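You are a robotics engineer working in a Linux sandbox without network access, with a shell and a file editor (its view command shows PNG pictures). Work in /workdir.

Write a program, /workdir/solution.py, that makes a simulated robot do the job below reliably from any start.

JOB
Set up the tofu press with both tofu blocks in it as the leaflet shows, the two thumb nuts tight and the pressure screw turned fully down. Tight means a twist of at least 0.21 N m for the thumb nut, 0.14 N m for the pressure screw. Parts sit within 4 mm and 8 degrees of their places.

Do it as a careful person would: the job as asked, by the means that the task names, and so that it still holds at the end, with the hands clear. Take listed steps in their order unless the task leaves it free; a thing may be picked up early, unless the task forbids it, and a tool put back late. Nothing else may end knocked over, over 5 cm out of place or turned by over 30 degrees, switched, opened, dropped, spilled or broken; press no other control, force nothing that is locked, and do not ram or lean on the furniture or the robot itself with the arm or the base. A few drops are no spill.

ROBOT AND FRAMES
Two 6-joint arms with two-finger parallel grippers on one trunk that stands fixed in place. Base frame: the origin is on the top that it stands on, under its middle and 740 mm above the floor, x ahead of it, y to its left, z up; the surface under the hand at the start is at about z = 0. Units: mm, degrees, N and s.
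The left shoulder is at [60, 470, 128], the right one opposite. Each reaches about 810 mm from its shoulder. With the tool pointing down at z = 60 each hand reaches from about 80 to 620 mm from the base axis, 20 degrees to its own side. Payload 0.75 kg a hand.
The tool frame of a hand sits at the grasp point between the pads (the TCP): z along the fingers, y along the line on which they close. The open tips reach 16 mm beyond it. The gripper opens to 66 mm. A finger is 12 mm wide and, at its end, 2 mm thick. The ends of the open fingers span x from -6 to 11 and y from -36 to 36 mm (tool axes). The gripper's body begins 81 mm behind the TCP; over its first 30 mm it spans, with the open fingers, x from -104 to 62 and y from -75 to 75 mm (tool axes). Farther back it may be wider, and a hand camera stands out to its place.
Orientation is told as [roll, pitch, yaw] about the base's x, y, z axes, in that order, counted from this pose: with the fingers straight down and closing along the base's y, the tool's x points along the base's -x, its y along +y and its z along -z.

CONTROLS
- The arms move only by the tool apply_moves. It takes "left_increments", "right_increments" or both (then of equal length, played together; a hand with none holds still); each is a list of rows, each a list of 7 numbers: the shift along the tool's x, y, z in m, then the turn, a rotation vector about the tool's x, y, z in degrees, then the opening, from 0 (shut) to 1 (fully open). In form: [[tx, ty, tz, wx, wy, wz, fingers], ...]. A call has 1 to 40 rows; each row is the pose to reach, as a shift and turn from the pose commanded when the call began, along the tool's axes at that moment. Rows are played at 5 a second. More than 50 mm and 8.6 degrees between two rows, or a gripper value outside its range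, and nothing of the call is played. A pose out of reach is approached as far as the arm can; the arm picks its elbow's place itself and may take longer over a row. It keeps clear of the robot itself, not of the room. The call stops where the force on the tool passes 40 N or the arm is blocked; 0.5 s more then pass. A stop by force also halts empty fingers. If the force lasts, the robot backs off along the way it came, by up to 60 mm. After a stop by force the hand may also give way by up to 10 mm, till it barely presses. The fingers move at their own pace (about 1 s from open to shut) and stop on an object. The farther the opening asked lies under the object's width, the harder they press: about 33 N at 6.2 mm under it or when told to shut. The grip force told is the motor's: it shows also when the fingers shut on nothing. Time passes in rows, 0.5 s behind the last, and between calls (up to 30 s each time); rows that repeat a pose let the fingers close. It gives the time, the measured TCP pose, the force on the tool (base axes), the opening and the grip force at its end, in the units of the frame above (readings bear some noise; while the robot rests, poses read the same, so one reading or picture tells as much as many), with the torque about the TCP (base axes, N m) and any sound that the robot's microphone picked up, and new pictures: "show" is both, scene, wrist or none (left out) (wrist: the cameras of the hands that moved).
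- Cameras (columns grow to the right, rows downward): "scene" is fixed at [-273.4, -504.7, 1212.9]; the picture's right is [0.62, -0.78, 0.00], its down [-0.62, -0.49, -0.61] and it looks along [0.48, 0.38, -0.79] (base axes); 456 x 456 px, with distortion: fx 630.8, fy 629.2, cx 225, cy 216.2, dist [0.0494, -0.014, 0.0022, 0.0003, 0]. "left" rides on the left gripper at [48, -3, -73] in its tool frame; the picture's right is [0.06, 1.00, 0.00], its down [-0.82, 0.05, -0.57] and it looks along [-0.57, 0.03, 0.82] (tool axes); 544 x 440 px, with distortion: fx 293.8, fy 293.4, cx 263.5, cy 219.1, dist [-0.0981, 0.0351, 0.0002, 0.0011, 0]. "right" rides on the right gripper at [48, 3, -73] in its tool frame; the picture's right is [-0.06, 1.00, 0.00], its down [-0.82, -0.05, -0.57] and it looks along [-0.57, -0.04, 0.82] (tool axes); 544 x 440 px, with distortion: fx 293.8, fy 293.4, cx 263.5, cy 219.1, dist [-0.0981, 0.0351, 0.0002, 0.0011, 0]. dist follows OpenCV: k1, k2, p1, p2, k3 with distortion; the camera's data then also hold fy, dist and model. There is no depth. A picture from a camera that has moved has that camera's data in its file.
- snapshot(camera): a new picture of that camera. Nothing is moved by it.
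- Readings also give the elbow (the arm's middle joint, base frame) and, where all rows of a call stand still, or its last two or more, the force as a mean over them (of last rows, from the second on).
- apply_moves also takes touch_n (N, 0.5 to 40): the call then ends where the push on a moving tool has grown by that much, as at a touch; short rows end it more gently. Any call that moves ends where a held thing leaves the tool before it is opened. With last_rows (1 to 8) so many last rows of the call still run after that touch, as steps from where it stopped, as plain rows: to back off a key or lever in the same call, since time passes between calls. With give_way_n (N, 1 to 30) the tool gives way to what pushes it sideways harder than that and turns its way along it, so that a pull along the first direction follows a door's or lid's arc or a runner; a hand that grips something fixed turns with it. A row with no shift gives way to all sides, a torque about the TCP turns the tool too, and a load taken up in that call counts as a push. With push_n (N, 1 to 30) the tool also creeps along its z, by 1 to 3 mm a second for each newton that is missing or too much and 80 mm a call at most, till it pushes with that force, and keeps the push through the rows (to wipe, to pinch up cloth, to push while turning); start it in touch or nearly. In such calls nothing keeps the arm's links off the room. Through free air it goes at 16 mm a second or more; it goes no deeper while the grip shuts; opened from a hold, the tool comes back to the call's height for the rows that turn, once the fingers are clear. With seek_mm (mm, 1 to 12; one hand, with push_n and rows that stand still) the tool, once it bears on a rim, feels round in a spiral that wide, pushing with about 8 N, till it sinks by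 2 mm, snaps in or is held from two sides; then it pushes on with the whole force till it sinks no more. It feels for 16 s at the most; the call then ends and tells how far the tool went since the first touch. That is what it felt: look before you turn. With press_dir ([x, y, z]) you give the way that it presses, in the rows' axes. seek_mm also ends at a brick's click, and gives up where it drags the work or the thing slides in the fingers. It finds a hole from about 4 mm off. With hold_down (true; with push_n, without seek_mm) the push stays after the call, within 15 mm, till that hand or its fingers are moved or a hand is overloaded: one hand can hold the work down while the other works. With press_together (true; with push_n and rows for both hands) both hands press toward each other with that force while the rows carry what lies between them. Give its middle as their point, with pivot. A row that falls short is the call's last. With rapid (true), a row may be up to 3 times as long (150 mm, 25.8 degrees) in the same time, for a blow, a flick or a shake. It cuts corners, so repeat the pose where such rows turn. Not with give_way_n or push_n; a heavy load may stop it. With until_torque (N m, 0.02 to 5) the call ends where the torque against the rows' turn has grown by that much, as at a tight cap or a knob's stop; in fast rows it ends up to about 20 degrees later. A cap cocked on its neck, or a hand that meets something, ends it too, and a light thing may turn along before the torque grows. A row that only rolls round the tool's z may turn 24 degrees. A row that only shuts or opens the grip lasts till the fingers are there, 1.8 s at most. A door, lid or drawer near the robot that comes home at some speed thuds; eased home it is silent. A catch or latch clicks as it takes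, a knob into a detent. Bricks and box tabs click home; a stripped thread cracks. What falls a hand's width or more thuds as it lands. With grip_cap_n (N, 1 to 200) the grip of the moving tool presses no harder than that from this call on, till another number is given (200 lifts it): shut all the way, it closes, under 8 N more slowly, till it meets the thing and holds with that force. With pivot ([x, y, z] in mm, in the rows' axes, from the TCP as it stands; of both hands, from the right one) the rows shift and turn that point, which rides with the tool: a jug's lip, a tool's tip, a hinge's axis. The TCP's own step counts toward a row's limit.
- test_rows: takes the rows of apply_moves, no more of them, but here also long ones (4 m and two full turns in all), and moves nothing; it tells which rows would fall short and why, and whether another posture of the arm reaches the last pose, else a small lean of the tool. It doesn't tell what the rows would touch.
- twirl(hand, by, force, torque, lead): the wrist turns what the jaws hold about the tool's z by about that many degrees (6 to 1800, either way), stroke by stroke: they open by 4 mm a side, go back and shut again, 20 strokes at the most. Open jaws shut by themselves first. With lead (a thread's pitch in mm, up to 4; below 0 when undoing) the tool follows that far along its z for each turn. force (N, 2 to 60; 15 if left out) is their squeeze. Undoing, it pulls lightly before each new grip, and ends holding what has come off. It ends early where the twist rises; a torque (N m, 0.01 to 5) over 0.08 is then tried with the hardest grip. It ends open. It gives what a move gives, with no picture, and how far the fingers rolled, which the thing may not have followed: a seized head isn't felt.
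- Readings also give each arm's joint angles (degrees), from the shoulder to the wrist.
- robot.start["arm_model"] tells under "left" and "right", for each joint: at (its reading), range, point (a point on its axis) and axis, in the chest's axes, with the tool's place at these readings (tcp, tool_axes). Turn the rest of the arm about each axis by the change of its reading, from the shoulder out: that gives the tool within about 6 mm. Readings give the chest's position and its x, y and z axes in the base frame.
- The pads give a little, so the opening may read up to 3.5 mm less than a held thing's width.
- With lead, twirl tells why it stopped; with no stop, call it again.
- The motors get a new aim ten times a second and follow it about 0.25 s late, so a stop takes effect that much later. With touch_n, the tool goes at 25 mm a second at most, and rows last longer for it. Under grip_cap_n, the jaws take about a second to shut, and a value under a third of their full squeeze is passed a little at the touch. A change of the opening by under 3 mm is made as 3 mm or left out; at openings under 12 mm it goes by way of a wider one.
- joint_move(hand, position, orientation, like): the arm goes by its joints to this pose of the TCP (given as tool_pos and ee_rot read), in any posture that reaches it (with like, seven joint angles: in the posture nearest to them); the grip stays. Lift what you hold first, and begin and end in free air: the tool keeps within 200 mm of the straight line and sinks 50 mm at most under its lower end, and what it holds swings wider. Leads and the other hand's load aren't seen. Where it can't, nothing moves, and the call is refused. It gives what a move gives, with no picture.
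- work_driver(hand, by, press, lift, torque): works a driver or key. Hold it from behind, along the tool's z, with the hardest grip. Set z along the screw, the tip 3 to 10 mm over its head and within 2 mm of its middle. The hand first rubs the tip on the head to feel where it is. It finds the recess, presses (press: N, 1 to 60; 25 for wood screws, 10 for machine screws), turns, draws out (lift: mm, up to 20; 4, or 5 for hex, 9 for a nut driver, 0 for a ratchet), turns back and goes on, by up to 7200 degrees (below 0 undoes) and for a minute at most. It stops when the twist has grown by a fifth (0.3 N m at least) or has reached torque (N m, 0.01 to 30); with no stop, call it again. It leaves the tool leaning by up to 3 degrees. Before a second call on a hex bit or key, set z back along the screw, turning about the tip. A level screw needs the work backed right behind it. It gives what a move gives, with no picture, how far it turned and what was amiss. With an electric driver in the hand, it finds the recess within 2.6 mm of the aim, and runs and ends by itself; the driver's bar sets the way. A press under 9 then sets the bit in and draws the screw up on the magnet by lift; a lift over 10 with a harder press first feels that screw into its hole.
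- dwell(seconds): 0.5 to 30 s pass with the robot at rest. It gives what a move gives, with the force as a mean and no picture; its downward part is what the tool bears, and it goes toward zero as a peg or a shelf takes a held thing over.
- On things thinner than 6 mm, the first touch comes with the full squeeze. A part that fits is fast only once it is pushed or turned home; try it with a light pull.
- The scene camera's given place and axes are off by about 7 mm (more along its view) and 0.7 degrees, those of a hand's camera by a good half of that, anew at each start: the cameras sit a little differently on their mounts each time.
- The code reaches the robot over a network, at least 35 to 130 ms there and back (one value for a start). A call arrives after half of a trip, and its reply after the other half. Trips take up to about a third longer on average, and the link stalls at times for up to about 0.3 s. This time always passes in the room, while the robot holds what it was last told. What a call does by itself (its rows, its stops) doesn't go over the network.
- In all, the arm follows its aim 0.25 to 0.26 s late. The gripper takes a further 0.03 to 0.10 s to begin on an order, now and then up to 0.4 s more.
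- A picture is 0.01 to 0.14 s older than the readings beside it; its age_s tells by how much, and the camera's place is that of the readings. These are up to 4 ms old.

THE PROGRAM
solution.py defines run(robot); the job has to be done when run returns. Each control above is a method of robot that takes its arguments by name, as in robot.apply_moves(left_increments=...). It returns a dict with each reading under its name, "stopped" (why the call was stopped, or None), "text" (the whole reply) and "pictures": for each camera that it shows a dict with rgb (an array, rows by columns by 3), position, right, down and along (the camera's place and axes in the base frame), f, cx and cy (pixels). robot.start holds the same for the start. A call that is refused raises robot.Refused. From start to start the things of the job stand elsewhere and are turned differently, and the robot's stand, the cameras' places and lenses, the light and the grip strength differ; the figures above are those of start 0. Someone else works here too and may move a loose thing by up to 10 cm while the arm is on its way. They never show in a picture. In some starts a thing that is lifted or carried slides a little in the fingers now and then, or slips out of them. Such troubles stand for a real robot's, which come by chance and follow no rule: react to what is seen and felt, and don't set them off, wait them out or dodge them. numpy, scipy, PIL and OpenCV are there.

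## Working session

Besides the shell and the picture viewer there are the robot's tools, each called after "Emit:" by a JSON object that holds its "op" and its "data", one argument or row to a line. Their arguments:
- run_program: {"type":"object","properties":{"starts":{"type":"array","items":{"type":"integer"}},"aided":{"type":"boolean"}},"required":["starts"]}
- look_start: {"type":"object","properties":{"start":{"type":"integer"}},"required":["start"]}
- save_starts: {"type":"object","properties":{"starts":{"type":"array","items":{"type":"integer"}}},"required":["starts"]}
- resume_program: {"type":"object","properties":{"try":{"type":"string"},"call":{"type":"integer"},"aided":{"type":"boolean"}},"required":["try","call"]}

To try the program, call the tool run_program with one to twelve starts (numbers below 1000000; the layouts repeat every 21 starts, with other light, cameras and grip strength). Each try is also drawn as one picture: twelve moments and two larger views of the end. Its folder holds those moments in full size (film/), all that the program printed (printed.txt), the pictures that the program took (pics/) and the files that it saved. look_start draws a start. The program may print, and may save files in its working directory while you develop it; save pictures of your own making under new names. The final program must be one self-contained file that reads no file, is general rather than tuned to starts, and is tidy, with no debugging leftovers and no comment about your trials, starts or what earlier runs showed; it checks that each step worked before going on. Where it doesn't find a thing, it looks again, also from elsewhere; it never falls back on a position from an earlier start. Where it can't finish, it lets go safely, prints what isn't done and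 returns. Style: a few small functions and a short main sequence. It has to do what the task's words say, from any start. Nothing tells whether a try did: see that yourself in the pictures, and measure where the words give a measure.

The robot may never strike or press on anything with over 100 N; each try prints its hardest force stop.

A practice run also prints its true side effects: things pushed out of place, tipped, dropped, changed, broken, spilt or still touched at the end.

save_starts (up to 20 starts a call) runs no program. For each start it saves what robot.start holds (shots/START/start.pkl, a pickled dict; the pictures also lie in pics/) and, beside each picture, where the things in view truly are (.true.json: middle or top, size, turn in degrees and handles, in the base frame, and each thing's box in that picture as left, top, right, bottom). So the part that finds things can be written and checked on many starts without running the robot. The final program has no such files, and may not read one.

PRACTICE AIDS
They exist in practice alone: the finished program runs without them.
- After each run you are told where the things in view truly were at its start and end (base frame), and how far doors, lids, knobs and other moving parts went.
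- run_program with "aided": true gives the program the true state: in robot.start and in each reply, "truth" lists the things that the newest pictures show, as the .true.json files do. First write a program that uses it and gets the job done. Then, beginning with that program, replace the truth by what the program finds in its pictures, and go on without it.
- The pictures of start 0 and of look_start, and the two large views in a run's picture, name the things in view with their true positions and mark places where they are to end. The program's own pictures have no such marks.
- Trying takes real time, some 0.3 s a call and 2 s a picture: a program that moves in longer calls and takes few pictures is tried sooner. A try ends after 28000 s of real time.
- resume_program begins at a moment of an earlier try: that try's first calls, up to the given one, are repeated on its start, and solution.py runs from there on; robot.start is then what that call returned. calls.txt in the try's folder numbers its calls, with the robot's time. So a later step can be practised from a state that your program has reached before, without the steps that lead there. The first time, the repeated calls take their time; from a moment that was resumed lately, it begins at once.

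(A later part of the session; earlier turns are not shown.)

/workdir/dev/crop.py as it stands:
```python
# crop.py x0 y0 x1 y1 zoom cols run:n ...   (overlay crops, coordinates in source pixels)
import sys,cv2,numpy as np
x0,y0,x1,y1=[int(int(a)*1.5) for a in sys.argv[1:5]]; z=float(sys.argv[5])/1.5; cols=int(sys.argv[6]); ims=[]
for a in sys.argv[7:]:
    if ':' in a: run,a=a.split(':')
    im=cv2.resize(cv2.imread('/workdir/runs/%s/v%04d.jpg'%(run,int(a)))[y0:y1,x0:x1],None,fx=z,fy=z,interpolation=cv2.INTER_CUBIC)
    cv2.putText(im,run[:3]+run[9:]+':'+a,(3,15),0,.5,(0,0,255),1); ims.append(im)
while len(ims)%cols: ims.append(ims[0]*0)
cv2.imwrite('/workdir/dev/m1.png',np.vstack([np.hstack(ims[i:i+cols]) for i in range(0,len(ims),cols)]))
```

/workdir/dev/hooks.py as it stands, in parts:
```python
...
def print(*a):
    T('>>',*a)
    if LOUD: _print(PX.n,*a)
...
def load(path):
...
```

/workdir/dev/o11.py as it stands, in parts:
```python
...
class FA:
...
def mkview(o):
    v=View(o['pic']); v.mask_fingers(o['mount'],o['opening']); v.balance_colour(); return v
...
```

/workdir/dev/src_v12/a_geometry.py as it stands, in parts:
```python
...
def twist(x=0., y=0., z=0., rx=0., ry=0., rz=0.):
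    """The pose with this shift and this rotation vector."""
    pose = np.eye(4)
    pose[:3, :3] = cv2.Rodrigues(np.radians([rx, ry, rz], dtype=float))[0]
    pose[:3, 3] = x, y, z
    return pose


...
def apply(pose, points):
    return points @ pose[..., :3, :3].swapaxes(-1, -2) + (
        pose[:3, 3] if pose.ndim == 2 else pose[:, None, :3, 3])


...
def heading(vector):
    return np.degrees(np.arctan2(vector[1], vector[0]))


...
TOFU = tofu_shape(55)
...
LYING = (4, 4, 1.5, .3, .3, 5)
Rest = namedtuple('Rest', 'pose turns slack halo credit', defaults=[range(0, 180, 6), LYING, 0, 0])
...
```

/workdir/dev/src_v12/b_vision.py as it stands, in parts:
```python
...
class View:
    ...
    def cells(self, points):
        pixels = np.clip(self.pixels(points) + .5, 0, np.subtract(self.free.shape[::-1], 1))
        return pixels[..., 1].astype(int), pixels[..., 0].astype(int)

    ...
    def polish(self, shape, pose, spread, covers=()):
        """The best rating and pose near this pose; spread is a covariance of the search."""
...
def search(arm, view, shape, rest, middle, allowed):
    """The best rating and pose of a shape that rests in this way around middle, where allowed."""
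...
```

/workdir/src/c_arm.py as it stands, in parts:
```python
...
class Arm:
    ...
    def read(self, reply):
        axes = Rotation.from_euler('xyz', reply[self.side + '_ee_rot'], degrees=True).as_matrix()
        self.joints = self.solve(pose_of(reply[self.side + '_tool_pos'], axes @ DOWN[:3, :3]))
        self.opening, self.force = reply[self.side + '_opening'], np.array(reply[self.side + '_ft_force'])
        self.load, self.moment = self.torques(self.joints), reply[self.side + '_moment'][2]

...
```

```bash
cd /workdir; sed -n 1,25p dev/o11.py | cut -c1-220; nproc; cat > dev/o14.py <<'E'
exec(open('/workdir/dev/o11.py').read().split("if __name__=='__main__':\n  for")[0])
import multiprocessing as mp
def job(d):
    out=[]
    L=open(d+'/trace.txt').read().split('\n'); st={int(l.split('step')[1].split()[0]):int(l.split()[0]) for l in L if '== step' in l}
    for f in sorted(glob.glob(d+'/l*.pkl')):
        n=int(f[-8:-4])
        if not st.get(1,1e9)<=n<=st.get(5,1e9): continue
        o=pickle.load(open(f,'rb')); v=None
        for name,pose,held in o['parts']:
            if name!='tofu block' or held or pose[2,3]>12: continue
            T=[t for t in o['truth'] if t['name']=='tofu block' and norm(np.array(t['centre'][:2])-pose[:2,3])<15 and t['tilt']==0]
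            if not T: continue
            wrong=abs((T[0]['yaw']-heading(pose[:,0])+90)%180-90)>45
            v=v or mkview(o); rel=inv(o['cam'])@pose
            if v.free[v.cells(apply(rel,TOFU.points))].mean()<.8: continue
            spread=np.diag(np.square(LYING))/4
            r=[v.polish(TOFU,rel@twist(rz=t),spread)[0] for t in ((90,0) if wrong else (0,90))]
            out.append((norm(rel[:3,3]),*r,wrong,d[14:],n))
    return out
ds=sum((glob.glob('/workdir/runs/%s_start*'%a) for a in sys.argv[1:]),[])
with mp.Pool(4) as P: rows=sum(P.map(job,ds),[])
R=np.array([r[:4] for r in rows],float)
for lo,hi in ((0,150),(150,200),(200,280),(280,340),(340,600)):
    X=R[(R[:,0]>=lo)&(R[:,0]<hi)]
    if len(X): print(lo,hi,len(X),'margin pct 0/1/5/50',np.percentile(X[:,1]-X[:,2],[0,1,5,50]).round(2),'neg',int((X[:,1]<X[:,2]).sum()),'believed wrong',int(X[:,3].sum()))
for r in rows:
    if r[3] or (r[0]<200 and r[1]-r[2]<.05): print(np.round(r[:3],2),r[3:])
E
time python3 dev/o14.py 043 065 066 068 072 073 2>&1 | tail -50
```

```text
import glob,re,os,sys
os.environ['OMP_NUM_THREADS']='1'
exec(open('/workdir/dev/prof.py').read().split("if __name__")[0])
def views(pats):
    for r in sorted(sum((glob.glob('/workdir/runs/'+p) for p in pats),[])):
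        ns=sorted({int(l.split()[0]) for l in open(r+'/trace.txt') if 'search SCREW' in l})
        for n in ns:
            o=pickle.load(open(r+'/l%04d.pkl'%n,'rb'))
            s=[t for t in o['truth'] if 'screw' in t['name']] if o['truth'] else []
            k=[p for p in o['parts'] if p[0]=='pressure screw']
            if n>400 and k and o['tcp'][2,3]<240: yield os.path.basename(r),n,o,k[0][1]
class FA:
    def __init__(s,o): s.o=o
    def camera(s): return s.o['cam']
def mkview(o):
    v=View(o['pic']); v.mask_fingers(o['mount'],o['opening']); v.balance_colour(); return v
if __name__=='__main__':
  for r,n,o,p in views(sys.argv[1:]):
    v=mkview(o); mid=p[:2,3]
    f=[search(FA(o),v,SCREW,rest,mid,lambda g:norm(g-mid,axis=1)<70).rating for rest in RESTS[SCREW]]
    print(r,n,'%3.0f'%o['tcp'][2,3],' '.join('%.2f'%x for x in f),' margin %.2f'%(max(f[:3])-f[3]),flush=True)
2
0 150 47 margin pct 0/1/5/50 [-0.17 -0.17  0.19  0.29] neg 2 believed wrong 2
150 200 286 margin pct 0/1/5/50 [-0.18 -0.17  0.16  0.29] neg 8 believed wrong 8
200 280 104 margin pct 0/1/5/50 [-0.13 -0.08 -0.02  0.15] neg 8 believed wrong 0
280 340 57 margin pct 0/1/5/50 [-0.06 -0.05 -0.    0.09] neg 3 believed wrong 0
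340 600 179 margin pct 0/1/5/50 [-0.    0.01  0.03  0.08] neg 1 believed wrong 0
[195.99   0.55   0.72] (np.True_, '043_start9', 168)
[146.83   0.5    0.67] (np.True_, '043_start9', 170)
[186.06   0.55   0.71] (np.True_, '043_start9', 183)
[151.99   0.51   0.67] (np.True_, '043_start9', 185)
[185.87   0.55   0.72] (np.True_, '043_start9', 200)
[149.61   0.51   0.67] (np.True_, '043_start9', 202)
[186.76   0.54   0.72] (np.True_, '043_start9', 216)
[151.64   0.5    0.67] (np.True_, '043_start9', 218)
[188.96   0.54   0.72] (np.True_, '043_start9', 232)
[150.36   0.5    0.67] (np.True_, '043_start9', 234)
real	0m38.742s
user	1m8.324s
sys	0m7.010s
```

```bash
cd /workdir; grep ">>" runs/043_start9/trace.txt | grep -v "lowered\|off " | cut -c1-120 | sed -n 1,14p; python3 - <<'E'
import pickle
for n in (166,168,170):
    try: o=pickle.load(open('runs/043_start9/l%04d.pkl'%n,'rb'))
    except Exception as e: print(e); continue
    print(n,[t for t in o['truth'] if t['name']=='tofu block'],[(p[0],p[1][:3,3].round(1)) for p in o['parts'] if 'tofu' in p[0]])
E
python3 dev/crop.py 150 0 650 400 1 3 043_start9:168 043_start9:170 043_start9:185
```

```text
0 >> == step 0 base
48 >> == step 1 drip pan
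85 >> == step 2 mold
122 >> == step 3 first tofu block
163 >> == step 4 second tofu block
177 >> second tofu block: the fingers shut to 42 mm on the tofu block
194 >> second tofu block: the fingers shut to 43 mm on the tofu block
210 >> second tofu block: the fingers shut to 41 mm on the tofu block
226 >> second tofu block: the fingers shut to 43 mm on the tofu block
242 >> second tofu block: the fingers shut to 41 mm on the tofu block
245 >> == end
[Errno 2] No such file or directory: 'runs/043_start9/l0166.pkl'
168 [{'name': 'tofu block', 'centre': [211.0, -9.0, 54.0], 'size': [49.0, 55.0, 40.0], 'yaw': 2.0, 'tilt': 0, 'foot_top_z': [34.0, 74.0]}, {'name': 'tofu block', 'centre': [401.0, 173.0, 24.0], 'size': [49.0, 55.0, 40.0], 'yaw': -88.0, 'tilt': 0, 'foot_top_z': [4.0, 44.0]}] [('tofu block', array([213.7, -11.7,  33.6])), ('tofu block', array([401.8, 173.4, -10.5]))]
170 [{'name': 'tofu block', 'centre': [211.0, -9.0, 54.0], 'size': [49.0, 55.0, 40.0], 'yaw': 2.0, 'tilt': 0, 'foot_top_z': [34.0, 74.0]}, {'name': 'tofu block', 'centre': [401.0, 173.0, 24.0], 'size': [49.0, 55.0, 40.0], 'yaw': -88.0, 'tilt': 0, 'foot_top_z': [4.0, 44.0]}] [('tofu block', array([213.7, -11.7,  33.6])), ('tofu block', array([402.2, 172.7,  -5.8]))]
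```

View /workdir/dev/m1.png

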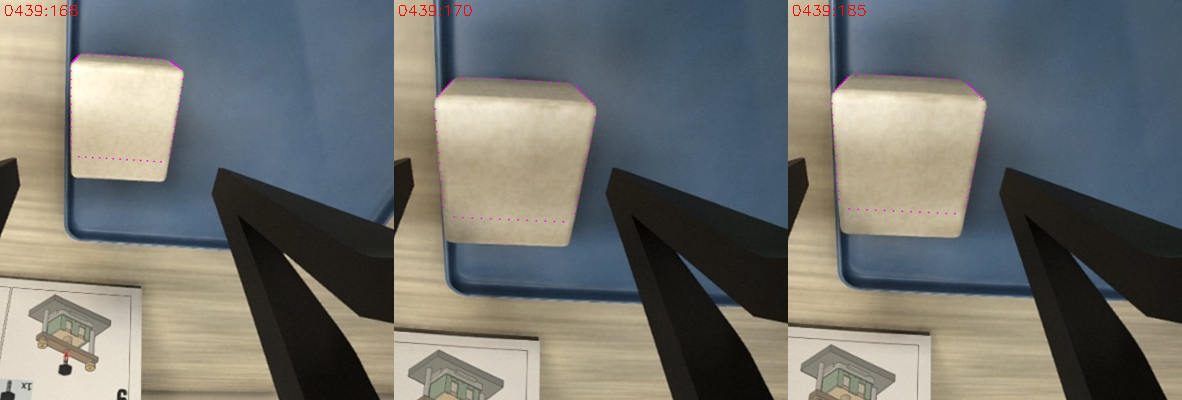

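```bash
cd /workdir; cat > dev/o15.py <<'E'
exec(open('/workdir/dev/o11.py').read().split("if __name__=='__main__':\n  for")[0])
import multiprocessing as mp
def job(d):
    out=[]
    L=open(d+'/trace.txt').read().split('\n'); st={int(l.split('step')[1].split()[0]):int(l.split()[0]) for l in L if '== step' in l}
    for f in sorted(glob.glob(d+'/l*.pkl')):
        n=int(f[-8:-4])
        if not st.get(3,1e9)<=n<=st.get(5,1e9): continue
        o=pickle.load(open(f,'rb'))
        P=[p[1] for p in o['parts'] if p[0]=='tofu block' and not p[2] and p[1][2,3]<12]
        for pose in P:
            here=pose[:2,3]
            if norm(o['tcp'][:2,3]-here)>25 or not 92<o['tcp'][2,3]<135: continue
            T=[t for t in o['truth'] if t['name']=='tofu block' and norm(np.array(t['centre'][:2])-here)<15 and t['tilt']==0]
            if not T: continue
            v=mkview(o); others=[p[:2,3] for p in P if p is not pose]
            al=lambda g:np.all([norm(g-here,axis=1)<70]+[norm(g-p,axis=1)>32 for p in others],0)
            fd=search(FA(o),v,TOFU,Rest(twist(z=4)),here,al)
            e=(T[0]['yaw']-heading(fd.pose[:,0])+90)%180-90
            out.append((fd.rating,abs(e),norm(fd.pose[:2,3]-here),fd.pose[2,3],d[14:],n))
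    return out
ds=sum((glob.glob('/workdir/runs/%s'%a) for a in sys.argv[1:]),[])
with mp.Pool(2) as P: rows=sum(P.map(job,ds),[])
R=np.array([r[:4] for r in rows],float)
print(len(R),'rating',np.percentile(R[:,0],[0,1,5,50]).round(2),'wrong',int((R[:,1]>20).sum()),'z',np.percentile(R[:,3],[0,50,100]).round(1))
for r in rows:
    if r[1]>10 or r[0]<.66 or r[4] in('043_start9','039_start3'): print(np.round(r[:4],2),r[4:])
E
time python3 dev/o15.py 039_start3 043_start9 '06[24568]_start*' '07[23]_start*' 2>&1 | tail -40
```

```text
198 rating [0.67 0.73 0.77 0.81] wrong 0 z [1.9 4.6 6.4]
[0.86 0.86 0.51 4.62] ('039_start3', 129)
[0.93 0.49 0.1  4.95] ('039_start3', 175)
[0.76 0.44 3.16 1.92] ('039_start3', 193)
[0.82 0.02 1.86 2.25] ('039_start3', 212)
[0.92 0.61 0.32 4.69] ('043_start9', 125)
[0.85 0.87 2.05 4.95] ('043_start9', 168)
[0.84 0.49 1.42 5.41] ('043_start9', 183)
[0.84 0.14 1.76 5.32] ('043_start9', 200)
[0.85 0.17 1.63 5.46] ('043_start9', 216)
[0.83 0.19 1.48 5.11] ('043_start9', 232)
real	0m50.032s
user	1m34.696s
sys	0m2.607s
```

```bash
cd /workdir; cat src/e_job.py; cmp solution.py dev/final_v3.py && echo same
```

```text
# ---------------------------------------------------------------- the job

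MIDDLE = ((300, 30), (230, -20), (380, 60))
TRAYS = {'left': ((350, 320), (430, 300), (260, 320), (350, 200), (350, 430)),
         'right': ((350, -270), (450, -250), (230, -230), (400, -370), (420, -140), (150, -200))}
POST_GOALS = np.array([[147., -10], [330.7, -20]])


class Bench:
    def __init__(self, robot):
        belief = Belief()
        self.left, self.right = Arm(robot, 'left', belief), Arm(robot, 'right', belief)
        self.base, self.pan, self.mold, self.plate, self.bar, self.screw, self.holder = (
            Part(belief, *kind) for kind in (
                ('base', BASE), ('drip pan', PAN), ('mold', MOLD), ('pressing plate', PLATE),
                ('cross bar', BAR), ('pressure screw', SCREW), ('screw holder', HOLDER)))
        self.tofus, self.washers, self.nuts = (
            [Part(belief, *kind), Part(belief, *kind)] for kind in (
                ('tofu block', TOFU), ('washer', WASHER), ('thumb nut', NUT)))
        self.working = None
        self.stock = {self.left: [self.pan, self.mold, *self.tofus],
                      self.right: [self.plate, self.bar, *self.washers, *self.nuts, self.screw, self.holder]}


def study_base(arm, base, rolls):
    """Looks at the base from several sides, which also teaches the arm's errors."""
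    locate(arm, base, MIDDLE)
    for roll in rolls:
        travel(arm, viewpoint(arm, base.pose()[:2, 3], 215, roll), 200)
        check_base(arm, base)


def check_base(arm, base):
    if not see(arm, base)[0]:
        base.lose()
        raise Failed('the base is not where it was')


def posts_of(base):
    posts = apply(base.pose(), np.array([[-POST, 0, 0], [POST, 0, 0]]))[:, :2]
    return min(posts, posts[::-1], key=lambda pair: norm(pair - POST_GOALS, axis=1).sum())


def drag_post(arm, base, which):
    post = posts_of(base)[which]
    way = heading((post + POST_GOALS[which]) / 2 - arm.shoulder[:2])
    lean = twist(z=84, rz=way) @ twist(ry=-22) @ DOWN @ twist(-2, 0, -8)
    travel(arm, twist(*post, 95) @ lean, 200)
    check_base(arm, base)
    post = posts_of(base)[which]
    arm.grip = 40
    arm.move(twist(*post, 75) @ lean)
    arm.move(twist(*post, 14) @ lean, step=20)
    arm.glide(twist(*post) @ lean)
    squeeze(arm, 200)
    if arm.opening > 9:
        goal, extra = twist(*POST_GOALS[which]) @ lean, np.zeros(6)
        for _ in range(6):
            arm.move(goal, step=12, free=False, extra=extra)
            if norm((arm.pose() - goal)[:2, 3]) < 3:
                break
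            extra += .75 * (arm.aim(goal) - arm.joints)
        arm.move(arm.pose(), free=False)
    arm.fingers(40)
    arm.fingers(FULL)
    base.put(twist(*((arm.pose() @ inv(lean))[:2, 3] - post) / 2) @ base.pose())
    base.lose()
    arm.move(twist(z=100) @ arm.pose())
    locate(arm, base, MIDDLE)


def draw_base_near(arm, base, tolerance):
    """Drags the base by its posts to where both arms reach it from above."""
    which = 0
    for _ in range(10):
        misses = norm(posts_of(base) - POST_GOALS, axis=1)
        if misses.max() < tolerance:
            return
        which = which if misses[which] > 6 else 1 - which
        drag_post(arm, base, which)
        which = 1 - which
    raise Failed('the base could not be drawn within reach')


def turn_to(bench, arm):
    """Makes this arm the one that works at the base, with the other one out of its way."""
    if not (bench.base.known and bench.working):
        bench.working = None
        for one in (bench.right, bench.left):
            put_back(one)
        park(bench.right)
        study_base(bench.left, bench.base, (70, -50))
        if bench.bar.carrier is not bench.base:
            draw_base_near(bench.left, bench.base, 35 if bench.pan.carrier is bench.base else 9)
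        bench.working = bench.left
    if bench.working is not arm:
        park(bench.working)
        study_base(arm, bench.base, (0, 80, -60))
        bench.working = arm


def fetch(bench, arm, part, place, hold=None):
    if not part.known:
        try:
            locate(arm, part, TRAYS[arm.side] + MIDDLE, bench.stock[arm])
        except Failed:
            seek_on_press(arm, part, place)
    if arm.held is not part:
        take(arm, part, hold or GRIPS[part.shape])


def fetch_screw(bench, arm, place):
    """Takes the screw by its head, laying it somewhere else first if the hand has no room for that."""
    put_back(arm)
    if bench.screw.known:
        bench.screw.lose()
    try:
        fetch(bench, arm, bench.screw, place)
    except Cramped:
        lay_handily(arm, bench.screw, [part.taken_with[:2, 3] for part in (bench.plate, bench.bar)])
        fetch(bench, arm, bench.screw, place, STEEPLY)


def stack(bench, arm, part, place, drop=0.):
    turn_to(bench, arm)
    if not fell_home(arm, part, place):
        fetch(bench, arm, part, place)
        confirm(arm, part, insert(arm, place, drop))


def fasten(bench, part, place, torque):
    arm = bench.right
    turn_to(bench, arm)
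    if not part.known or part is arm.held or norm((part.pose() - seated(place))[:2, 3]) > 5:
        if part.shape is NUT:
            fetch(bench, arm, part, place)
            start_nut(arm, place)
        else:
            fetch_screw(bench, arm, place)
            insert(arm, place, 7)
    tighten(arm, part, place, torque)


def steps(b):
    """The steps of the leaflet, each with its name."""
    on_base, in_mold = partial(Place, [b.base], b.base), partial(Place, [b.base, b.mold], b.mold)
    on_stud, on_bar = (partial(Place, [b.base, b.bar], carrier) for carrier in (b.base, b.bar))
    left, right = partial(stack, b, b.left), partial(stack, b, b.right)
    return [
        ('base', lambda: turn_to(b, b.left)),
        ('drip pan', lambda: left(b.pan, on_base(twist(z=BED), 9))),
        ('mold', lambda: left(b.mold, on_base(twist(z=BED + PAN_FLOOR), 15))),
        ('first tofu block', lambda: left(b.tofus[0], in_mold(twist(26, 0, MOLD_FLOOR), 54), 10)),
        ('second tofu block', lambda: left(b.tofus[1], in_mold(twist(-26, 0, MOLD_FLOOR), 54), 10)),
        ('pressing plate', lambda: right(b.plate, in_mold(twist(z=MOLD_FLOOR + 40), 14))),
        ('cross bar', lambda: right(b.bar, on_base(twist(z=SHOULDER), 28.5))),
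        ('first washer', lambda: right(b.washers[0], on_stud(twist(POST, 0, SHOULDER + 16.6), 12.5), 4)),
        ('second washer', lambda: right(b.washers[1], on_stud(twist(-POST, 0, SHOULDER + 16.6), 12.5), 4)),
        ('first nut', lambda: fasten(b, b.nuts[0], on_bar(twist(POST, 0, 20), 8.5), .21)),
        ('second nut', lambda: fasten(b, b.nuts[1], on_bar(twist(-POST, 0, 20), 8.5), .21)),
        ('pressure screw', lambda: fasten(b, b.screw, on_bar(twist(z=42.5), 23), .14)),
    ]


def recover(arm):
    """Gets the hand clear, keeping a part only if it is still seen in the fingers."""
    if arm.held is None:
        arm.fingers(arm.opening + 12)
    if arm.pose()[2, 3] < 220:
        arm.move(twist(z=50) @ arm.pose(), step=15)
    if arm.held and not (grips(arm) and see(arm, arm.held)[0]):
        put_back(arm)


def review(bench):
    """Takes a fresh look at the press as far as it stands."""
    arm, base = bench.working, bench.base
    if arm and arm.held is None and base.known:
        arm.grip = FULL
        travel(arm, viewpoint(arm, base.pose()[:2, 3], 230), 200)
        base.loosen(1)
        check_base(arm, base)
        see(arm, bench.mold, bench.bar)


def succeeds(name, action, *arguments):
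    try:
        action(*arguments)
    except (Failed, np.linalg.LinAlgError) as why:
        print(f'{name}: {why}')
        return False
    return True


def manage(bench, name, step):
    for _ in range(10):
        if succeeds(name, step):
            return True
        for arm in (bench.left, bench.right):
            succeeds(name, recover, arm)
        succeeds(name, review, bench)
    return False


def withdraw(arm):
    put_back(arm)
    arm.fingers(FULL)
    park(arm)


def run(robot):
    bench = Bench(robot)
    to_do = steps(bench)
    while to_do and manage(bench, *to_do[0]):
        del to_do[0]
    for arm in (bench.left, bench.right):
        succeeds('withdrawing', withdraw, arm)
    print('Not done: ' + ', '.join(name for name, _ in to_do) if to_do else 'The tofu press is set up.')
same
```

```bash
cd /workdir; cat src/d_skills.py
```

```text
# ---------------------------------------------------------------- getting about and looking

def finger_points(opening):
    sections = np.array([[-2.4, 7.4, 2.5, TIP], [-14, 14, 16, -15], [-22, 18, 28, -50]])
    cuts = np.concatenate([np.linspace(a, b, 7) for a, b in zip(sections, sections[1:])])
    return np.array([[x, side * (opening / 2 + y), z] for *xs, thick, z in cuts
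                     for x in np.linspace(*xs, 4) for y in (0, thick) for side in (1, -1)])


def clearance(arm, tool, opening, skip=()):
    """Room between the hand at this pose, with what it holds, and all that is known."""
    fingers, body = apply(tool, finger_points(opening)), apply(tool, HAND.points[::8])
    room = [norm(np.r_[fingers, body][:, :2], axis=1).min() - 20, body[:, 2].min() - 15, fingers[:, 2].min() - 4]
    if arm.held:
        fingers = np.r_[fingers, apply(tool @ arm.held.local(), arm.held.shape.points)]
    for part in arm.belief.parts:
        if part.known and part is not arm.held and part not in skip:
            into = inv(part.pose()) @ tool
            room += [part.shape.distance(apply(inv(part.pose()), fingers)).min(),
                     HAND.distance(apply(inv(into), part.shape.points)).min()]
    return min(room)


def overreach(tool):
    """How far the hand gets into the back of the bench, where the leaflet leans."""
    x, y, z = apply(tool, np.r_[finger_points(FULL), HAND.points]).T
    return max(np.minimum(x - z / 2 - 490, y + 250).max(), 0)


def raised(pose, height):
    return twist(z=max(height - pose[2, 3], 0)) @ pose


def travel(arm, goal, lowest=110.):
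    """Goes to goal, passing over whatever stands in between."""
    start, step = arm.pose(), 25. if arm.held else 45.
    if norm((goal - start)[:2, 3]) < 30 and norm(between(start, goal)[3:]) < 20:
        return arm.move(goal, step=step)
    for height in np.arange(lowest, 280, 20):
        up, over = raised(start, height), raised(goal, height)
        path = arm.line(arm.aim(up), arm.aim(over), 45)
        if all(clearance(arm, arm.chain(joints)[-1], arm.opening) > 16 for joints in path[1:-1]):
            break
    arm.move(up, over, goal, step=step)


def viewpoint(arm, spot, height, roll=0.):
    """A pose from which the camera sees the spot, leaning no more than the reach demands."""
    way = heading(np.subtract(spot, arm.shoulder[:2]))
    for lean in range(0, 61, 6):
        pose = (twist(*spot, rz=way) @ twist(ry=-lean) @ twist(z=height, rz=roll)
                @ DOWN @ twist(x=.17 * height))
        if arm.reaches(pose, 560):
            break
    return pose


def see(arm, *parts):
    """Takes a picture; tells for each part if it is about where it was thought to be."""
    view = arm.look()
    return [part.known and observe(arm, view, part) for part in parts]


# Nothing else looks like the base, while many a dark patch looks like the screw.
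BENEFIT = {BASE: .14, SCREW: -.04}


def best_find(finds):
    return max(finds, key=lambda find: find.rating + find.rest.credit)


def believe(arm, view, part, find, least):
    """Takes a find for the part if it is rated well enough and its edges fit."""
    if find.rating + BENEFIT.get(part.shape, 0) > least:
        part.put(find.pose, slack=find.rest.slack)
        if not observe(arm, view, part):
            part.anchor = None
    return part.known


def spot(arm, view, part, middle, least, close=False):
    """Searches a picture for a part; gives a place that is worth a closer look if it can't be sure."""
    def allowed(grid):
        trunk, shoulder, aside = (norm(grid - at, axis=1) for at in (0, arm.shoulder[:2], middle))
        free = (trunk > 70) & (shoulder > 115) & (shoulder < 720) & (aside < (70 if close else 330))
        for other in arm.belief.parts:
            if other.known and other is not arm.held and {part.shape, other.shape} != {SCREW, HOLDER}:
                level = np.full(len(grid), apply(other.pose(), other.shape.spots)[:, 2].mean())
                free &= (other.shape.distance(apply(inv(other.pose()), np.c_[grid, level])) > 7) | (part.shape is BASE)
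        return free

    rests = RESTS.get(part.shape, [Rest(twist(z=4))])
    find = best_find(search(arm, view, part.shape, rest, middle, allowed) for rest in rests)
    if part.shape is BASE and part.lost_at is not None and (inv(part.lost_at) @ find.pose)[0, 0] < 0:
        find = find._replace(pose=find.pose @ twist(rz=180))
    whole = view.free[view.cells(apply(inv(arm.camera()) @ find.pose, part.shape.points))].mean() > .8
    if (whole or close) and believe(arm, view, part, find, least):
        return None
    return find.pose[:2, 3] if find.rating + BENEFIT.get(part.shape, 0) > .6 else None


def look_closely(arm, part, hint, roll, least):
    poses = [viewpoint(arm, hint, height, roll) for height in (260, 230, 190, 150, 120)]
    safe = [pose for pose in poses if arm.reaches(pose) and not overreach(pose)]
    roomy = [pose for pose in safe if clearance(arm, pose, FULL) > 25 and part.shape is not BASE]
    if safe:
        travel(arm, (safe[:2] + roomy)[-1], 200)
        spot(arm, arm.look(), part, hint, least, close=True)


def locate(arm, wanted, places, others=()):
    """Looks from one place after another till the wanted part is found, noting others on the way."""
    places = places if wanted.lost_at is None else [wanted.lost_at[:2, 3], *places]
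    arm.grip = FULL
    for least, roll, height in ((.72, 0, 260), (.69, 60, 200), (.66, -60, 230)):
        for middle in places:
            travel(arm, viewpoint(arm, middle, height, roll), 200)
            view, hints = arm.look(), {}
            for part in sorted(dict.fromkeys([wanted, *others]), key=lambda part: not part.known):
                if part.anchor is None:
                    hints[part] = spot(arm, view, part, middle, 1 if part is wanted and part.shape is SCREW else .73)
                elif not part.carrier:
                    observe(arm, view, part)
            if hints.get(wanted) is not None:
                look_closely(arm, wanted, hints[wanted], roll, least)
            if wanted.known:
                return
        for part in others:  # one of them may have been taken for the wanted part
            if part.known and not part.carrier:
                part.lose()
    raise Failed(f'the {wanted.name} is nowhere to be seen')


def park(arm):
    travel(arm, twist(260, .9 * arm.shoulder[1], 260) @ DOWN, 200)


# ---------------------------------------------------------------- taking and placing

def from_above(depth, x=0., sides=(0,), turns=(0, 180)):
    """Grasps with the fingertips at this height of the part."""
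    return [twist(rz=turn) @ twist(x, side, depth + TIP) @ DOWN for turn in turns for side in sides]


def by_head(slants):
    """Grasps of the screw's head from behind, the camera on the side of the shaft."""
    return Grip([twist(rz=turn) @ twist(ry=-slant) @ DOWN @ twist(-2, 0, 7.5 - TIP)
                 for slant in slants for turn in range(0, 360, 9)], 38, 52, room=3)


def by_shaft(pose):
    """Grasps of a lying screw's shaft that go so deep that it may be level or lean on its tip."""
    tips = twist(*apply(pose, -33 * UP)[:2], pose[2, 3] - 16, rz=heading(pose[:, 2]))
    return Grip([inv(pose) @ tips @ twist(ry=lean) @ DOWN @ twist(z=-TIP, rz=roll)
                 for lean in (-16, -8, 0, 8) for roll in (0, 180)], 9.5, 24, short=11)


ROUND = range(0, 360, 15)
# Wobble is how far a part may turn as the fingers shut; slack, how it may slide in them later;
# room, the least that the hand needs around it; short, how far from the grasp it may be held up;
# push, how hard the fingers may come down on it.
Grip = namedtuple('Grip', 'grasps width opening play force wobble slack room short push',
                  defaults=[3, 200, .6, (2.5, .5, 2.5, 2, 4, 2), -25, 5, 11])
GRIPS = {
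    PAN: Grip(from_above(10.5, -25, (40.5, -40.5)), 2, 18, 1.2, wobble=.9, slack=(2.5, .3, 2.5, .5, 1, .5)),
    MOLD: Grip(from_above(48, 0, (32.75, -32.75)), 4.5, 20, wobble=1.8),
    TOFU: Grip(from_above(29, 1), 49, 66, 5, 3.3, wobble=1.8, push=4.4),
    PLATE: Grip(from_above(16, 2, turns=(90, 270)), 25.5, 40),
    BAR: Grip(from_above(8.5), 32, 45),
    WASHER: Grip(from_above(-1.5, 2, turns=(-12, 0, 12, 168, 180, 192)), 24, 36),
    NUT: Grip(from_above(8.7, 2, turns=range(15, 360, 30)), 28, 44),
    SCREW: by_head((35, 55))}
STEEPLY = by_head((35, 55, 65, 75))
UPENDED = Grip([twist(z=-36, rz=turn) @ twist(ry=-slant) @ twist(z=-9) for slant in (45, 55) for turn in ROUND],
               9.5, 24, room=3)


class Cramped(Failed):
    """There is no room for the hand."""


def ease(arm, tool, opening, skip=(), least=-25):
    """Rates a pose of the tool by the room around it and by how little the wrist has to roll."""
    if not arm.reaches(tool, SPAN):
        return -np.inf
    room = min(8, *(clearance(arm, tool @ twist(z=-back), opening, skip) for back in (0, 50)))
    room -= overreach(tool) / 5
    *_, forearm, bend, wrist = arm.aim(tool)
    return room - (abs(forearm) + abs(wrist)) / 90 - max(35 - bend, 0) / 8 if room > least else -np.inf


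def best_of(arm, choices):
    """Among choices of a rating, a pose of the tool and an option, the best option that the robot allows."""
    for rating, tool, option in sorted(choices, key=lambda choice: -choice[0]):
        if np.isfinite(rating) and arm.allows(tool @ twist(z=4)):
            return option
    raise Cramped(f'the {arm.side} arm has no way to reach there')


def grips(arm):
    return abs(arm.opening - arm.hold.width + .5) < arm.hold.play


def squeeze(arm, force):
    arm.fingers(0, grip_cap_n=float(force))
    arm.fingers(0)


def pinch(arm, part, hold):
    """Shuts the fingers on a part; tofu is held firmly enough once it has given by 6 mm."""
    arm.hold = hold
    squeeze(arm, hold.force)
    if part.shape is TOFU and grips(arm) and arm.opening > 49.1:
        squeeze(arm, hold.force * (1 + (arm.opening - 48) / 6))
    if not grips(arm):
        raise Failed(f'the fingers shut to {arm.opening:.0f} mm on the {part.name}')


def reach_for(arm, part, grasp, hold):
    """Comes up to the part, looking twice on the way, and shuts the fingers on it."""
    others = [other for other in arm.belief.parts if other is not part and other.known
              and norm((other.pose() - part.pose())[:2, 3]) < 110]
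    for back, arm.grip in ((62, FULL), (26, hold.opening + 6)):
        expected = part.pose()
        travel(arm, expected @ grasp @ twist(z=-back))
        shown = see(arm, part, *others)[0]
        shift, turn = np.split(between(expected, part.pose()), 2)
        if not shown or norm(shift) > 12 or norm(turn) > 20:
            part.lose()
            raise Failed(f'the {part.name} is no longer there')
    goal, arm.grip = part.pose() @ grasp, hold.opening
    part.missed_with.append(goal[:3, 1])
    arrived = arm.glide(goal, way=goal[:3, 2], hardest=hold.push)
    if not arrived and norm(between(arm.pose(), goal)[:3]) > hold.short:
        raise Failed(f'the fingers could not get round the {part.name}')
    pinch(arm, part, hold)
    part.missed_with.pop()


def take(arm, part, *holds):
    def choice(hold, grasp):
        tool = part.pose() @ grasp
        upright = 8 * grasp[2, 2] ** 2 - 8 * abs(tool[2, 1])
        missed = sum(4 * (tool[:3, 1] @ way) ** 4 for way in part.missed_with)
        return ease(arm, tool, hold.opening, [part], hold.room) + upright - missed, tool, (hold, grasp)

    hold, grasp = best_of(arm, [choice(hold, grasp) for hold in holds for grasp in hold.grasps])
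    try:
        reach_for(arm, part, grasp, hold)
    except Failed:
        if part.known and not part.carrier:
            part.lose()
        raise
    x, _, z, _, pitch, _ = between(arm.pose(), part.pose() @ grasp)
    part.put(twist(x, 0, z, ry=pitch) @ inv(grasp), (.4, .2, .3, *[hold.wobble] * 3), arm, hold.slack)
    arm.held, part.taken_with = part, arm.pose()
    arm.move(twist(z=40) @ arm.pose(), step=15)
    check_held(arm)


def check_held(arm, *marks):
    """Looks at the held part; tells if any of these other parts is seen too."""
    *shown, held = see(arm, *marks, arm.held)
    if not (held and grips(arm)):
        raise Failed(f'the {arm.held.name} is not seen in the fingers')
    return any(shown)


def release(arm):
    part, arm.held = arm.held, None
    part.put(part.pose())
    arm.fingers(max(arm.hold.width + 10, 16))
    arm.fingers(arm.grip)


def put_back(arm):
    """Sets a held part down where it was taken, to be looked for anew."""
    part = arm.held
    if part is None:
        return
    if grips(arm) or arm.opening > arm.hold.width:
        travel(arm, twist(z=30) @ part.taken_with)
        arm.glide(part.taken_with)
    release(arm)
    part.lose()
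    arm.move(twist(z=50) @ arm.pose(), step=15, free=False)


def lay_handily(arm, screw, spots):
    """Lays an awkward or upended screw on one of these free spots, turned so that its head is easy to take."""
    def choice(tool):
        head = tool @ screw.local()
        taking = twist(*head[:3, 3], rz=heading(head[:, 2])) @ twist(ry=35) @ DOWN @ twist(z=-9)
        return ease(arm, tool, arm.hold.opening) + max(ease(arm, taking, STEEPLY.opening), -20), tool, tool

    if screw.pose()[2, 2] < -.9:
        take(arm, screw, UPENDED)
        grasp = inv(screw.local())
        lying = twist(ry=102) @ twist(rz=-heading(grasp[:, 2])) @ grasp
    else:
        take(arm, screw, STEEPLY, by_shaft(screw.pose()))
        lying = twist(*-screw.pose()[:3, 3]) @ arm.pose()
    screw.taken_with = best_of(arm, [choice(twist(*spot, 25, rz=turn) @ lying) for spot in spots for turn in ROUND])
    put_back(arm)


# Marks are the parts to steer by, the base first. The seat is a pose on the carrier;
# entry is the height over it at which the rim is met.
Place = namedtuple('Place', 'marks carrier seat entry')


def seated(place):
    return place.carrier.pose() @ place.seat


def seek_on_press(arm, part, place):
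    """Looks for a lost part on the press itself: on its seat, on the rim over that, or on the bed's edge."""
    def allowed(nearest, grid):
        twins = [other.pose()[:2, 3] for other in arm.belief.parts if other.known and other.shape is part.shape]
        aside = norm(grid - middle, axis=1)
        return np.all([aside >= nearest, aside < 120] + [norm(grid - at, axis=1) > 24 for at in twins], 0)

    middle, seat = place.marks[0].pose()[:2, 3], seated(place)[2, 3]
    rests = [(Rest(twist(z=z), slack=(4, 4, 3, 3, 3, 5)), partial(allowed, nearest))
             for z, nearest in ((seat, 0), (seat + place.entry, 0), (BED, 55))]
    for roll in (0, 80, -60):
        travel(arm, viewpoint(arm, middle, 230, roll), 200)
        view = arm.look()
        find = best_find(search(arm, view, part.shape, rest, middle, where) for rest, where in rests)
        if believe(arm, view, part, find, .66):
            return
    raise Failed(f'the {part.name} is nowhere to be seen')


def height_of(part, place):
    return (part.pose() - seated(place))[2, 3]


def over(arm, place, height):
    """The tool pose that holds the part at this height over its seat."""
    return twist(z=height) @ seated(place) @ inv(arm.held.local())


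def best_way_round(arm, place):
    """Turns the seat so that the hand has room and its camera faces the marks."""
    def choice(turned):
        tool = over(arm, turned, place.entry + 10)
        blind = max(apply(inv(tool), place.marks[0].pose()[:3, 3])[0], 0) / 15
        wound = max(arm.aim(tool)[5] + 20, 0) / 10 * (arm.held.shape in TURNING)
        return ease(arm, tool, arm.opening) - (blind + wound) * (tool[2, 2] < -.9), tool, turned

    turns = ROUND if arm.held.shape in (WASHER, NUT, SCREW) else (0, 180)
    return best_of(arm, [choice(place._replace(seat=place.seat @ twist(rz=turn))) for turn in turns])


def lower(arm, place, height, trims=0):
    """Lowers the held part toward this height over its seat and tells how high it then is."""
    goal, foot = over(arm, place, height), apply(arm.held.local(), UP * arm.held.shape.points[:, 2].min())
    arm.glide(goal, foot)
    for _ in range(trims):
        if norm(arm.miss(goal, foot)[:2]) > .8:
            arm.steer(goal, foot, -UP, 0)
    return height_of(arm.held, place)


def line_up(arm, place):
    """Brings the held part just over the rim, looking twice on the way."""
    place.marks[0].loosen(.2)
    aslant = over(arm, place, 0)[2, 2] > -.9
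    travel(arm, over(arm, place, place.entry + 38) @ twist(z=-15 * aslant, ry=28 * aslant))
    if not check_held(arm, *place.marks):
        arm.move(twist(z=70) @ arm.pose())
        arm.move(arm.pose() @ twist(y=np.copysign(60, arm.held.local()[1, 3])))
        if not check_held(arm, *place.marks):
            place.marks[0].lose()
            raise Failed(f'the {place.carrier.name} is not where it was')
        travel(arm, over(arm, place, place.entry + 38))
    arm.move(over(arm, place, place.entry + 22))
    lower(arm, place, place.entry + 6)
    check_held(arm, *place.marks)


def attempts(arm, place):
    """Lines the held part up again and again, feeling around its place after the first tries."""
    place = best_way_round(arm, place)
    for aside in (0, 0, 1.5, 1.5):
        aimed = place._replace(seat=place.seat @ twist(*aside * unit(RANDOM.normal(size=2))))
        line_up(arm, aimed)
        yield place, aimed
        arm.held.loosen(1)
        arm.move(twist(z=20) @ arm.pose(), free=False)
    name = arm.held.name
    put_back(arm)
    raise Failed(f'the {name} does not go in')


def centre_mold(arm, place):
    """Shifts the mold back to the middle of the base by the plate that is held inside it."""
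    (base, mold), aim = place.marks, over(arm, place, 4)
    for _ in range(6):
        off = (mold.pose() - base.pose())[:2, 3]
        if norm(off) < 1.6:
            return
        aim = twist(*-unit(off) * min(norm(off), 3)) @ aim
        arm.move(aim, free=False)
        mold.loosen(1)
        check_held(arm, base, mold)


def insert(arm, place, drop=0.):
    """Lowers the held part past the rim and lets it go at this height over its seat."""
    for place, aimed in attempts(arm, place):
        if lower(arm, aimed, place.entry - 6) > place.entry - 2.5:
            continue
        if arm.held.shape is PLATE:
            centre_mold(arm, place)
        lower(arm, place, drop, 2)
        if arm.held.shape is not TOFU:  # down in the mold, its edges can't be told from the other block's
            see(arm, arm.held)
        if height_of(arm.held, place) < (place.entry + drop) / 2:
            release(arm)
            arm.move(arm.pose() @ twist(z=-45), step=20, free=False)
            return place


def offset(arm, part, place, least):
    """Looks how far the part is off its seat."""
    place.marks[0].loosen(.2)
    free = np.array([.3, .3, 1, .3, .3, 1]) if part.shape in TURNING else np.ones(6)
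    part.put(place.seat, free * (1.5, 1.5, .7, .3, .3, 1.5), place.carrier, 3 * free)
    arm.fingers(FULL)
    for back in (0, 50):
        if back:
            arm.move(arm.pose() @ twist(z=-back))
        if see(arm, *place.marks, part)[-1] > least:
            return between(seated(place), part.pose())
    part.lose()
    raise Failed(f'the {part.name} is not in its place')


TOLERANCES = {TOFU: (9, 12, 20), MOLD: (2.2, 3.5, 3), NUT: (3, 1.5, 3), SCREW: (3, 1.5, 3)}


def confirm(arm, part, place, least=0.):
    """Makes sure that the part sits right; least is how plainly it has to show."""
    aside, above, askew = TOLERANCES.get(part.shape, (3, 3.5, 3))
    off = offset(arm, part, place, least)
    if norm(off[:2]) > aside or off[2] > above or norm(off[3:5]) > askew:
        raise Failed(f'the {part.name} does not sit right')
    if part.shape is TOFU:
        part.put(place.seat, np.ones(6), place.carrier)
    part.slack = np.array([1, 1, .1, .1, .1, 1]) * (1.5 if part.shape in (MOLD, TOFU, PLATE) else .3)


def fell_home(arm, part, place):
    """Tells if a part that was lost over its seat has dropped into it."""
    if part.known or part.lost_at is None or norm((part.lost_at - seated(place))[:2, 3]) > 40:
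        return False
    travel(arm, viewpoint(arm, seated(place)[:2, 3], 230), 200)
    try:
        confirm(arm, part, place, .72)
    except Failed:
        return False
    return True


# ---------------------------------------------------------------- threads

STROKE, RUBBING = 160, .09
FIRM = {NUT: .33, SCREW: .46}
TURNING = {NUT: Grip(from_above(2.5, turns=ROUND), 28, 48, force=16),
           SCREW: Grip(from_above(-6, turns=ROUND), 38, 58, force=16)}


def start_nut(arm, place):
    """Sets the held nut on its stud, turns it, and lets go once it withstands a light pull."""
    for place, aimed in attempts(arm, place):
        lower(arm, aimed, place.entry - 7)
        arm.roll(STROKE, until_torque=.15)
        before = arm.pose()
        arm.move(twist(z=7) @ before, free=False)
        if (arm.pose() - before)[2, 3] < 3:
            arm.move(before, free=False)
            release(arm)
            arm.move(twist(z=25) @ arm.pose(), free=False)
            return


def regrip(arm, part, place, hard):
    """Takes the nut or screw anew with the wrist wound back: lightly on the wrist's axis, or hard with mid pad."""
    hold, height = TURNING[part.shape], height_of(part, place)
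    arm.grip, grasp = hold.opening, hold.grasps[0]
    upright = seated(place) @ twist(z=height + 22) @ grasp
    arm.move(upright @ twist(rz=heading((inv(upright) @ arm.pose())[:, 0])), free=False)
    arm.roll(-STROKE / 2 if hard else -STROKE)
    place.marks[0].loosen(.3)
    part.put(twist(z=height) @ place.seat, (.4, .4, 2, .3, .3, 15), place.carrier, (1, 1, 4, 1, 1, 1))
    if not see(arm, *place.marks, part)[-1]:
        raise Failed(f'the {part.name} is not seen on its thread')
    axis = twist(*part.pose()[:3, 3] + UP * grasp[2, 3]) @ DOWN
    goal = axis @ twist(rz=heading((inv(axis) @ arm.pose())[:, 0])) @ twist(x=-1.7 * hard)
    if not arm.glide(goal) and arm.miss(goal, ORIGIN)[2] < -5:
        raise Failed(f'the fingers could not get round the {part.name}')
    pinch(arm, part, hold._replace(force=200) if hard else hold)


def spin(arm, near):
    """Turns a light stroke and tells if the seat stopped it; near the seat, the twist at its start counts too."""
    step, rise = (10, float(np.clip(.16 - arm.moment, .02, .12))) if near else (24, .12)
    return bool(arm.roll(STROKE - 10, step, until_torque=rise)['stopped'])


def strain(arm, firm):
    """Turns on in small steps till the twist is firm or the pads slide off; gives the most that was borne."""
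    most = 0.
    for _ in range(32):
        arm.roll(arm.command[5] + 1.5)
        most = max(most, arm.moment - RUBBING)
        if most > firm or arm.opening < arm.hold.width - 2.5:
            break
    return most


def tighten(arm, part, place, torque):
    """Turns a nut or screw down, stroke by stroke, until it is on its seat and has borne this torque."""
    hold, firm, snug, borne = TURNING[part.shape], FIRM[part.shape], False, [0]
    tools = seated(place) @ twist(z=height_of(part, place) + 22) @ hold.grasps
    travel(arm, best_of(arm, [(ease(arm, tool, hold.opening, [part]), tool, tool) for tool in tools]))
    for _ in range(20):
        regrip(arm, part, place, snug)
        if snug:
            borne.append(strain(arm, firm))
            snug = borne[-1] > .12
        else:
            snug = spin(arm, height_of(part, place) < 2.5)
        arm.fingers(hold.opening)
        if borne[-1] > firm or min(borne[-3:]) > torque + .04:
            arm.move(twist(z=40) @ arm.pose(), step=20, free=False)
            if height_of(part, place) > 1.5:
                confirm(arm, part, place)
            print(f'The {part.name} is down and has borne {borne[-1]:.2f} N m.')
            return
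    raise Failed(f'the {part.name} does not get tight')
```

```bash
cd /workdir; grep -n "class Part" -A62 src/b_vision.py src/a_geometry.py src/c_arm.py | cut -d- -f3- | head -90; cat dev/build.sh; cat dev/ed.py; ls runs | tail -3
```

```text
src/b_vision.py:204:class Part:
    """A thing of the job: lying somewhere, held by an arm, or set on another part."""

    def __init__(self, belief, name, shape):
        self.belief, self.name, self.shape = belief, name, shape
        self.index, self.anchor, self.carrier = belief.add(np.ones(6)), None, None
        self.lost_at, self.taken_with, self.missed_with = None, None, []
        belief.parts.append(self)

    def put(self, anchor, sigmas=None, carrier=None, slack=LYING):
        """Takes anchor as the pose on the carrier; slack is how it may shift there by mishap."""
        self.anchor, self.carrier, self.slack = anchor, carrier, np.array(slack, float)
        self.pivot = twist(z=TIP - 4) if isinstance(carrier, Arm) else twist(*anchor[:3, 3])
        self.belief.forget(self.index, self.slack if sigmas is None else sigmas)

    @property
    def known(self):
        return self.anchor is not None and (not isinstance(self.carrier, Part) or self.carrier.known)

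    def lose(self):
        self.lost_at, self.anchor, self.carrier = self.pose(), None, None

    def loosen(self, share):
        self.belief.spread[self.index, self.index] += (share * self.slack) ** 2

    def indices(self):
        return np.r_[self.index, self.carrier.indices()] if isinstance(self.carrier, Part) else self.index

    def local(self, mean=None):
        errors = (self.belief.mean if mean is None else mean)[self.index]
        return self.pivot @ twist(*errors) @ inv(self.pivot) @ self.anchor

    def pose(self, mean=None):
        return self.carrier.pose(mean) @ self.local(mean) if self.carrier else self.local(mean)

    def look(self):
        squeezed = self.shape is TOFU and isinstance(self.carrier, Arm)
        return tofu_shape(round(self.carrier.opening)) if squeezed else self.shape


def observe(arm, view, part):
    """Corrects the belief by the part's edges; tells how plainly it shows about where it was, 0 if not at all."""
    belief, index = arm.belief, np.r_[arm.index, part.indices()]
    covers = [(other.look(), inv(arm.camera()) @ other.pose()) for other in belief.parts
              if other.known and other is not part]

    def relative(mean):
        return inv(arm.camera(mean)) @ part.pose(mean)

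    def match_as(shape, spread):
        rating, pose = view.polish(shape, expected, 2 * spread, covers)
        sight = shape.seen_from(pose, covers)
        shown = view.free[view.cells(apply(pose, sight.points))] > 0
        if shown.sum() < 10 or rating < .48:
            return Match(0, rating, shown.sum(), None)
        *fit, share = view.fit([values[shown] for values in sight[:3]], shape.blur, pose, expected, spread)
        return Match(share, rating, shown.sum(), fit)

    def match(spread):
        lit = match_as(part.look(), spread)
        shaded = match_as(part.look().in_shade(), spread) if lit.share < .75 else lit
        return (shaded if shaded.share > max(lit.share + .1, .65) else lit)._replace(plain=lit.rating)

#!/bin/bash
# usage: build.sh [stop] [resume.pkl] [extra.py]
cd /workdir; cat src/[a-e]_*.py > solution.py
echo "STOP=${1:-99}; RESUME='${2:+/workdir/$2}'; LOUD=${LOUD:-1}" >> solution.py
cat dev/hooks.py $3 >> solution.py
[ -n "$2" ] && python3 -c "import pickle;print('resume at call',pickle.load(open('$2','rb'))['n'])"
python3 -m py_compile solution.py
A='/workdir/src/a_geometry.py';B='/workdir/src/b_vision.py';C='/workdir/src/c_arm.py';D='/workdir/src/d_skills.py';J='/workdir/src/e_job.py';H='/workdir/dev/hooks.py'
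def sub(f,a,b,n=1):
    s=open(f).read(); assert s.count(a)>=1,(f,a); open(f,'w').write(s.replace(a,b) if n==0 else s.replace(a,b,n))
def cut(f,a,b,new):
    s=open(f).read(); i=s.index(a); j=s.index(b,i) if b else len(s); open(f,'w').write(s[:i]+new+s[j:])
074_start4010
074_start4011
074_start4012
```

```bash
cd /workdir; cat runs/074_start4005/printed.txt 2>/dev/null | head -40; ls runs | grep 074
```

```text
mold: the mold does not sit right
second tofu block: the fingers shut to 42 mm on the tofu block
second tofu block: the fingers shut to 43 mm on the tofu block
The thumb nut is down and has borne 0.40 N m.
The thumb nut is down and has borne 0.44 N m.
The pressure screw is down and has borne 0.57 N m.
The tofu press is set up.
074_start4001
074_start4002
074_start4003
074_start4004
074_start4005
074_start4006
074_start4007
074_start4008
074_start4009
074_start4010
074_start4011
074_start4012
```

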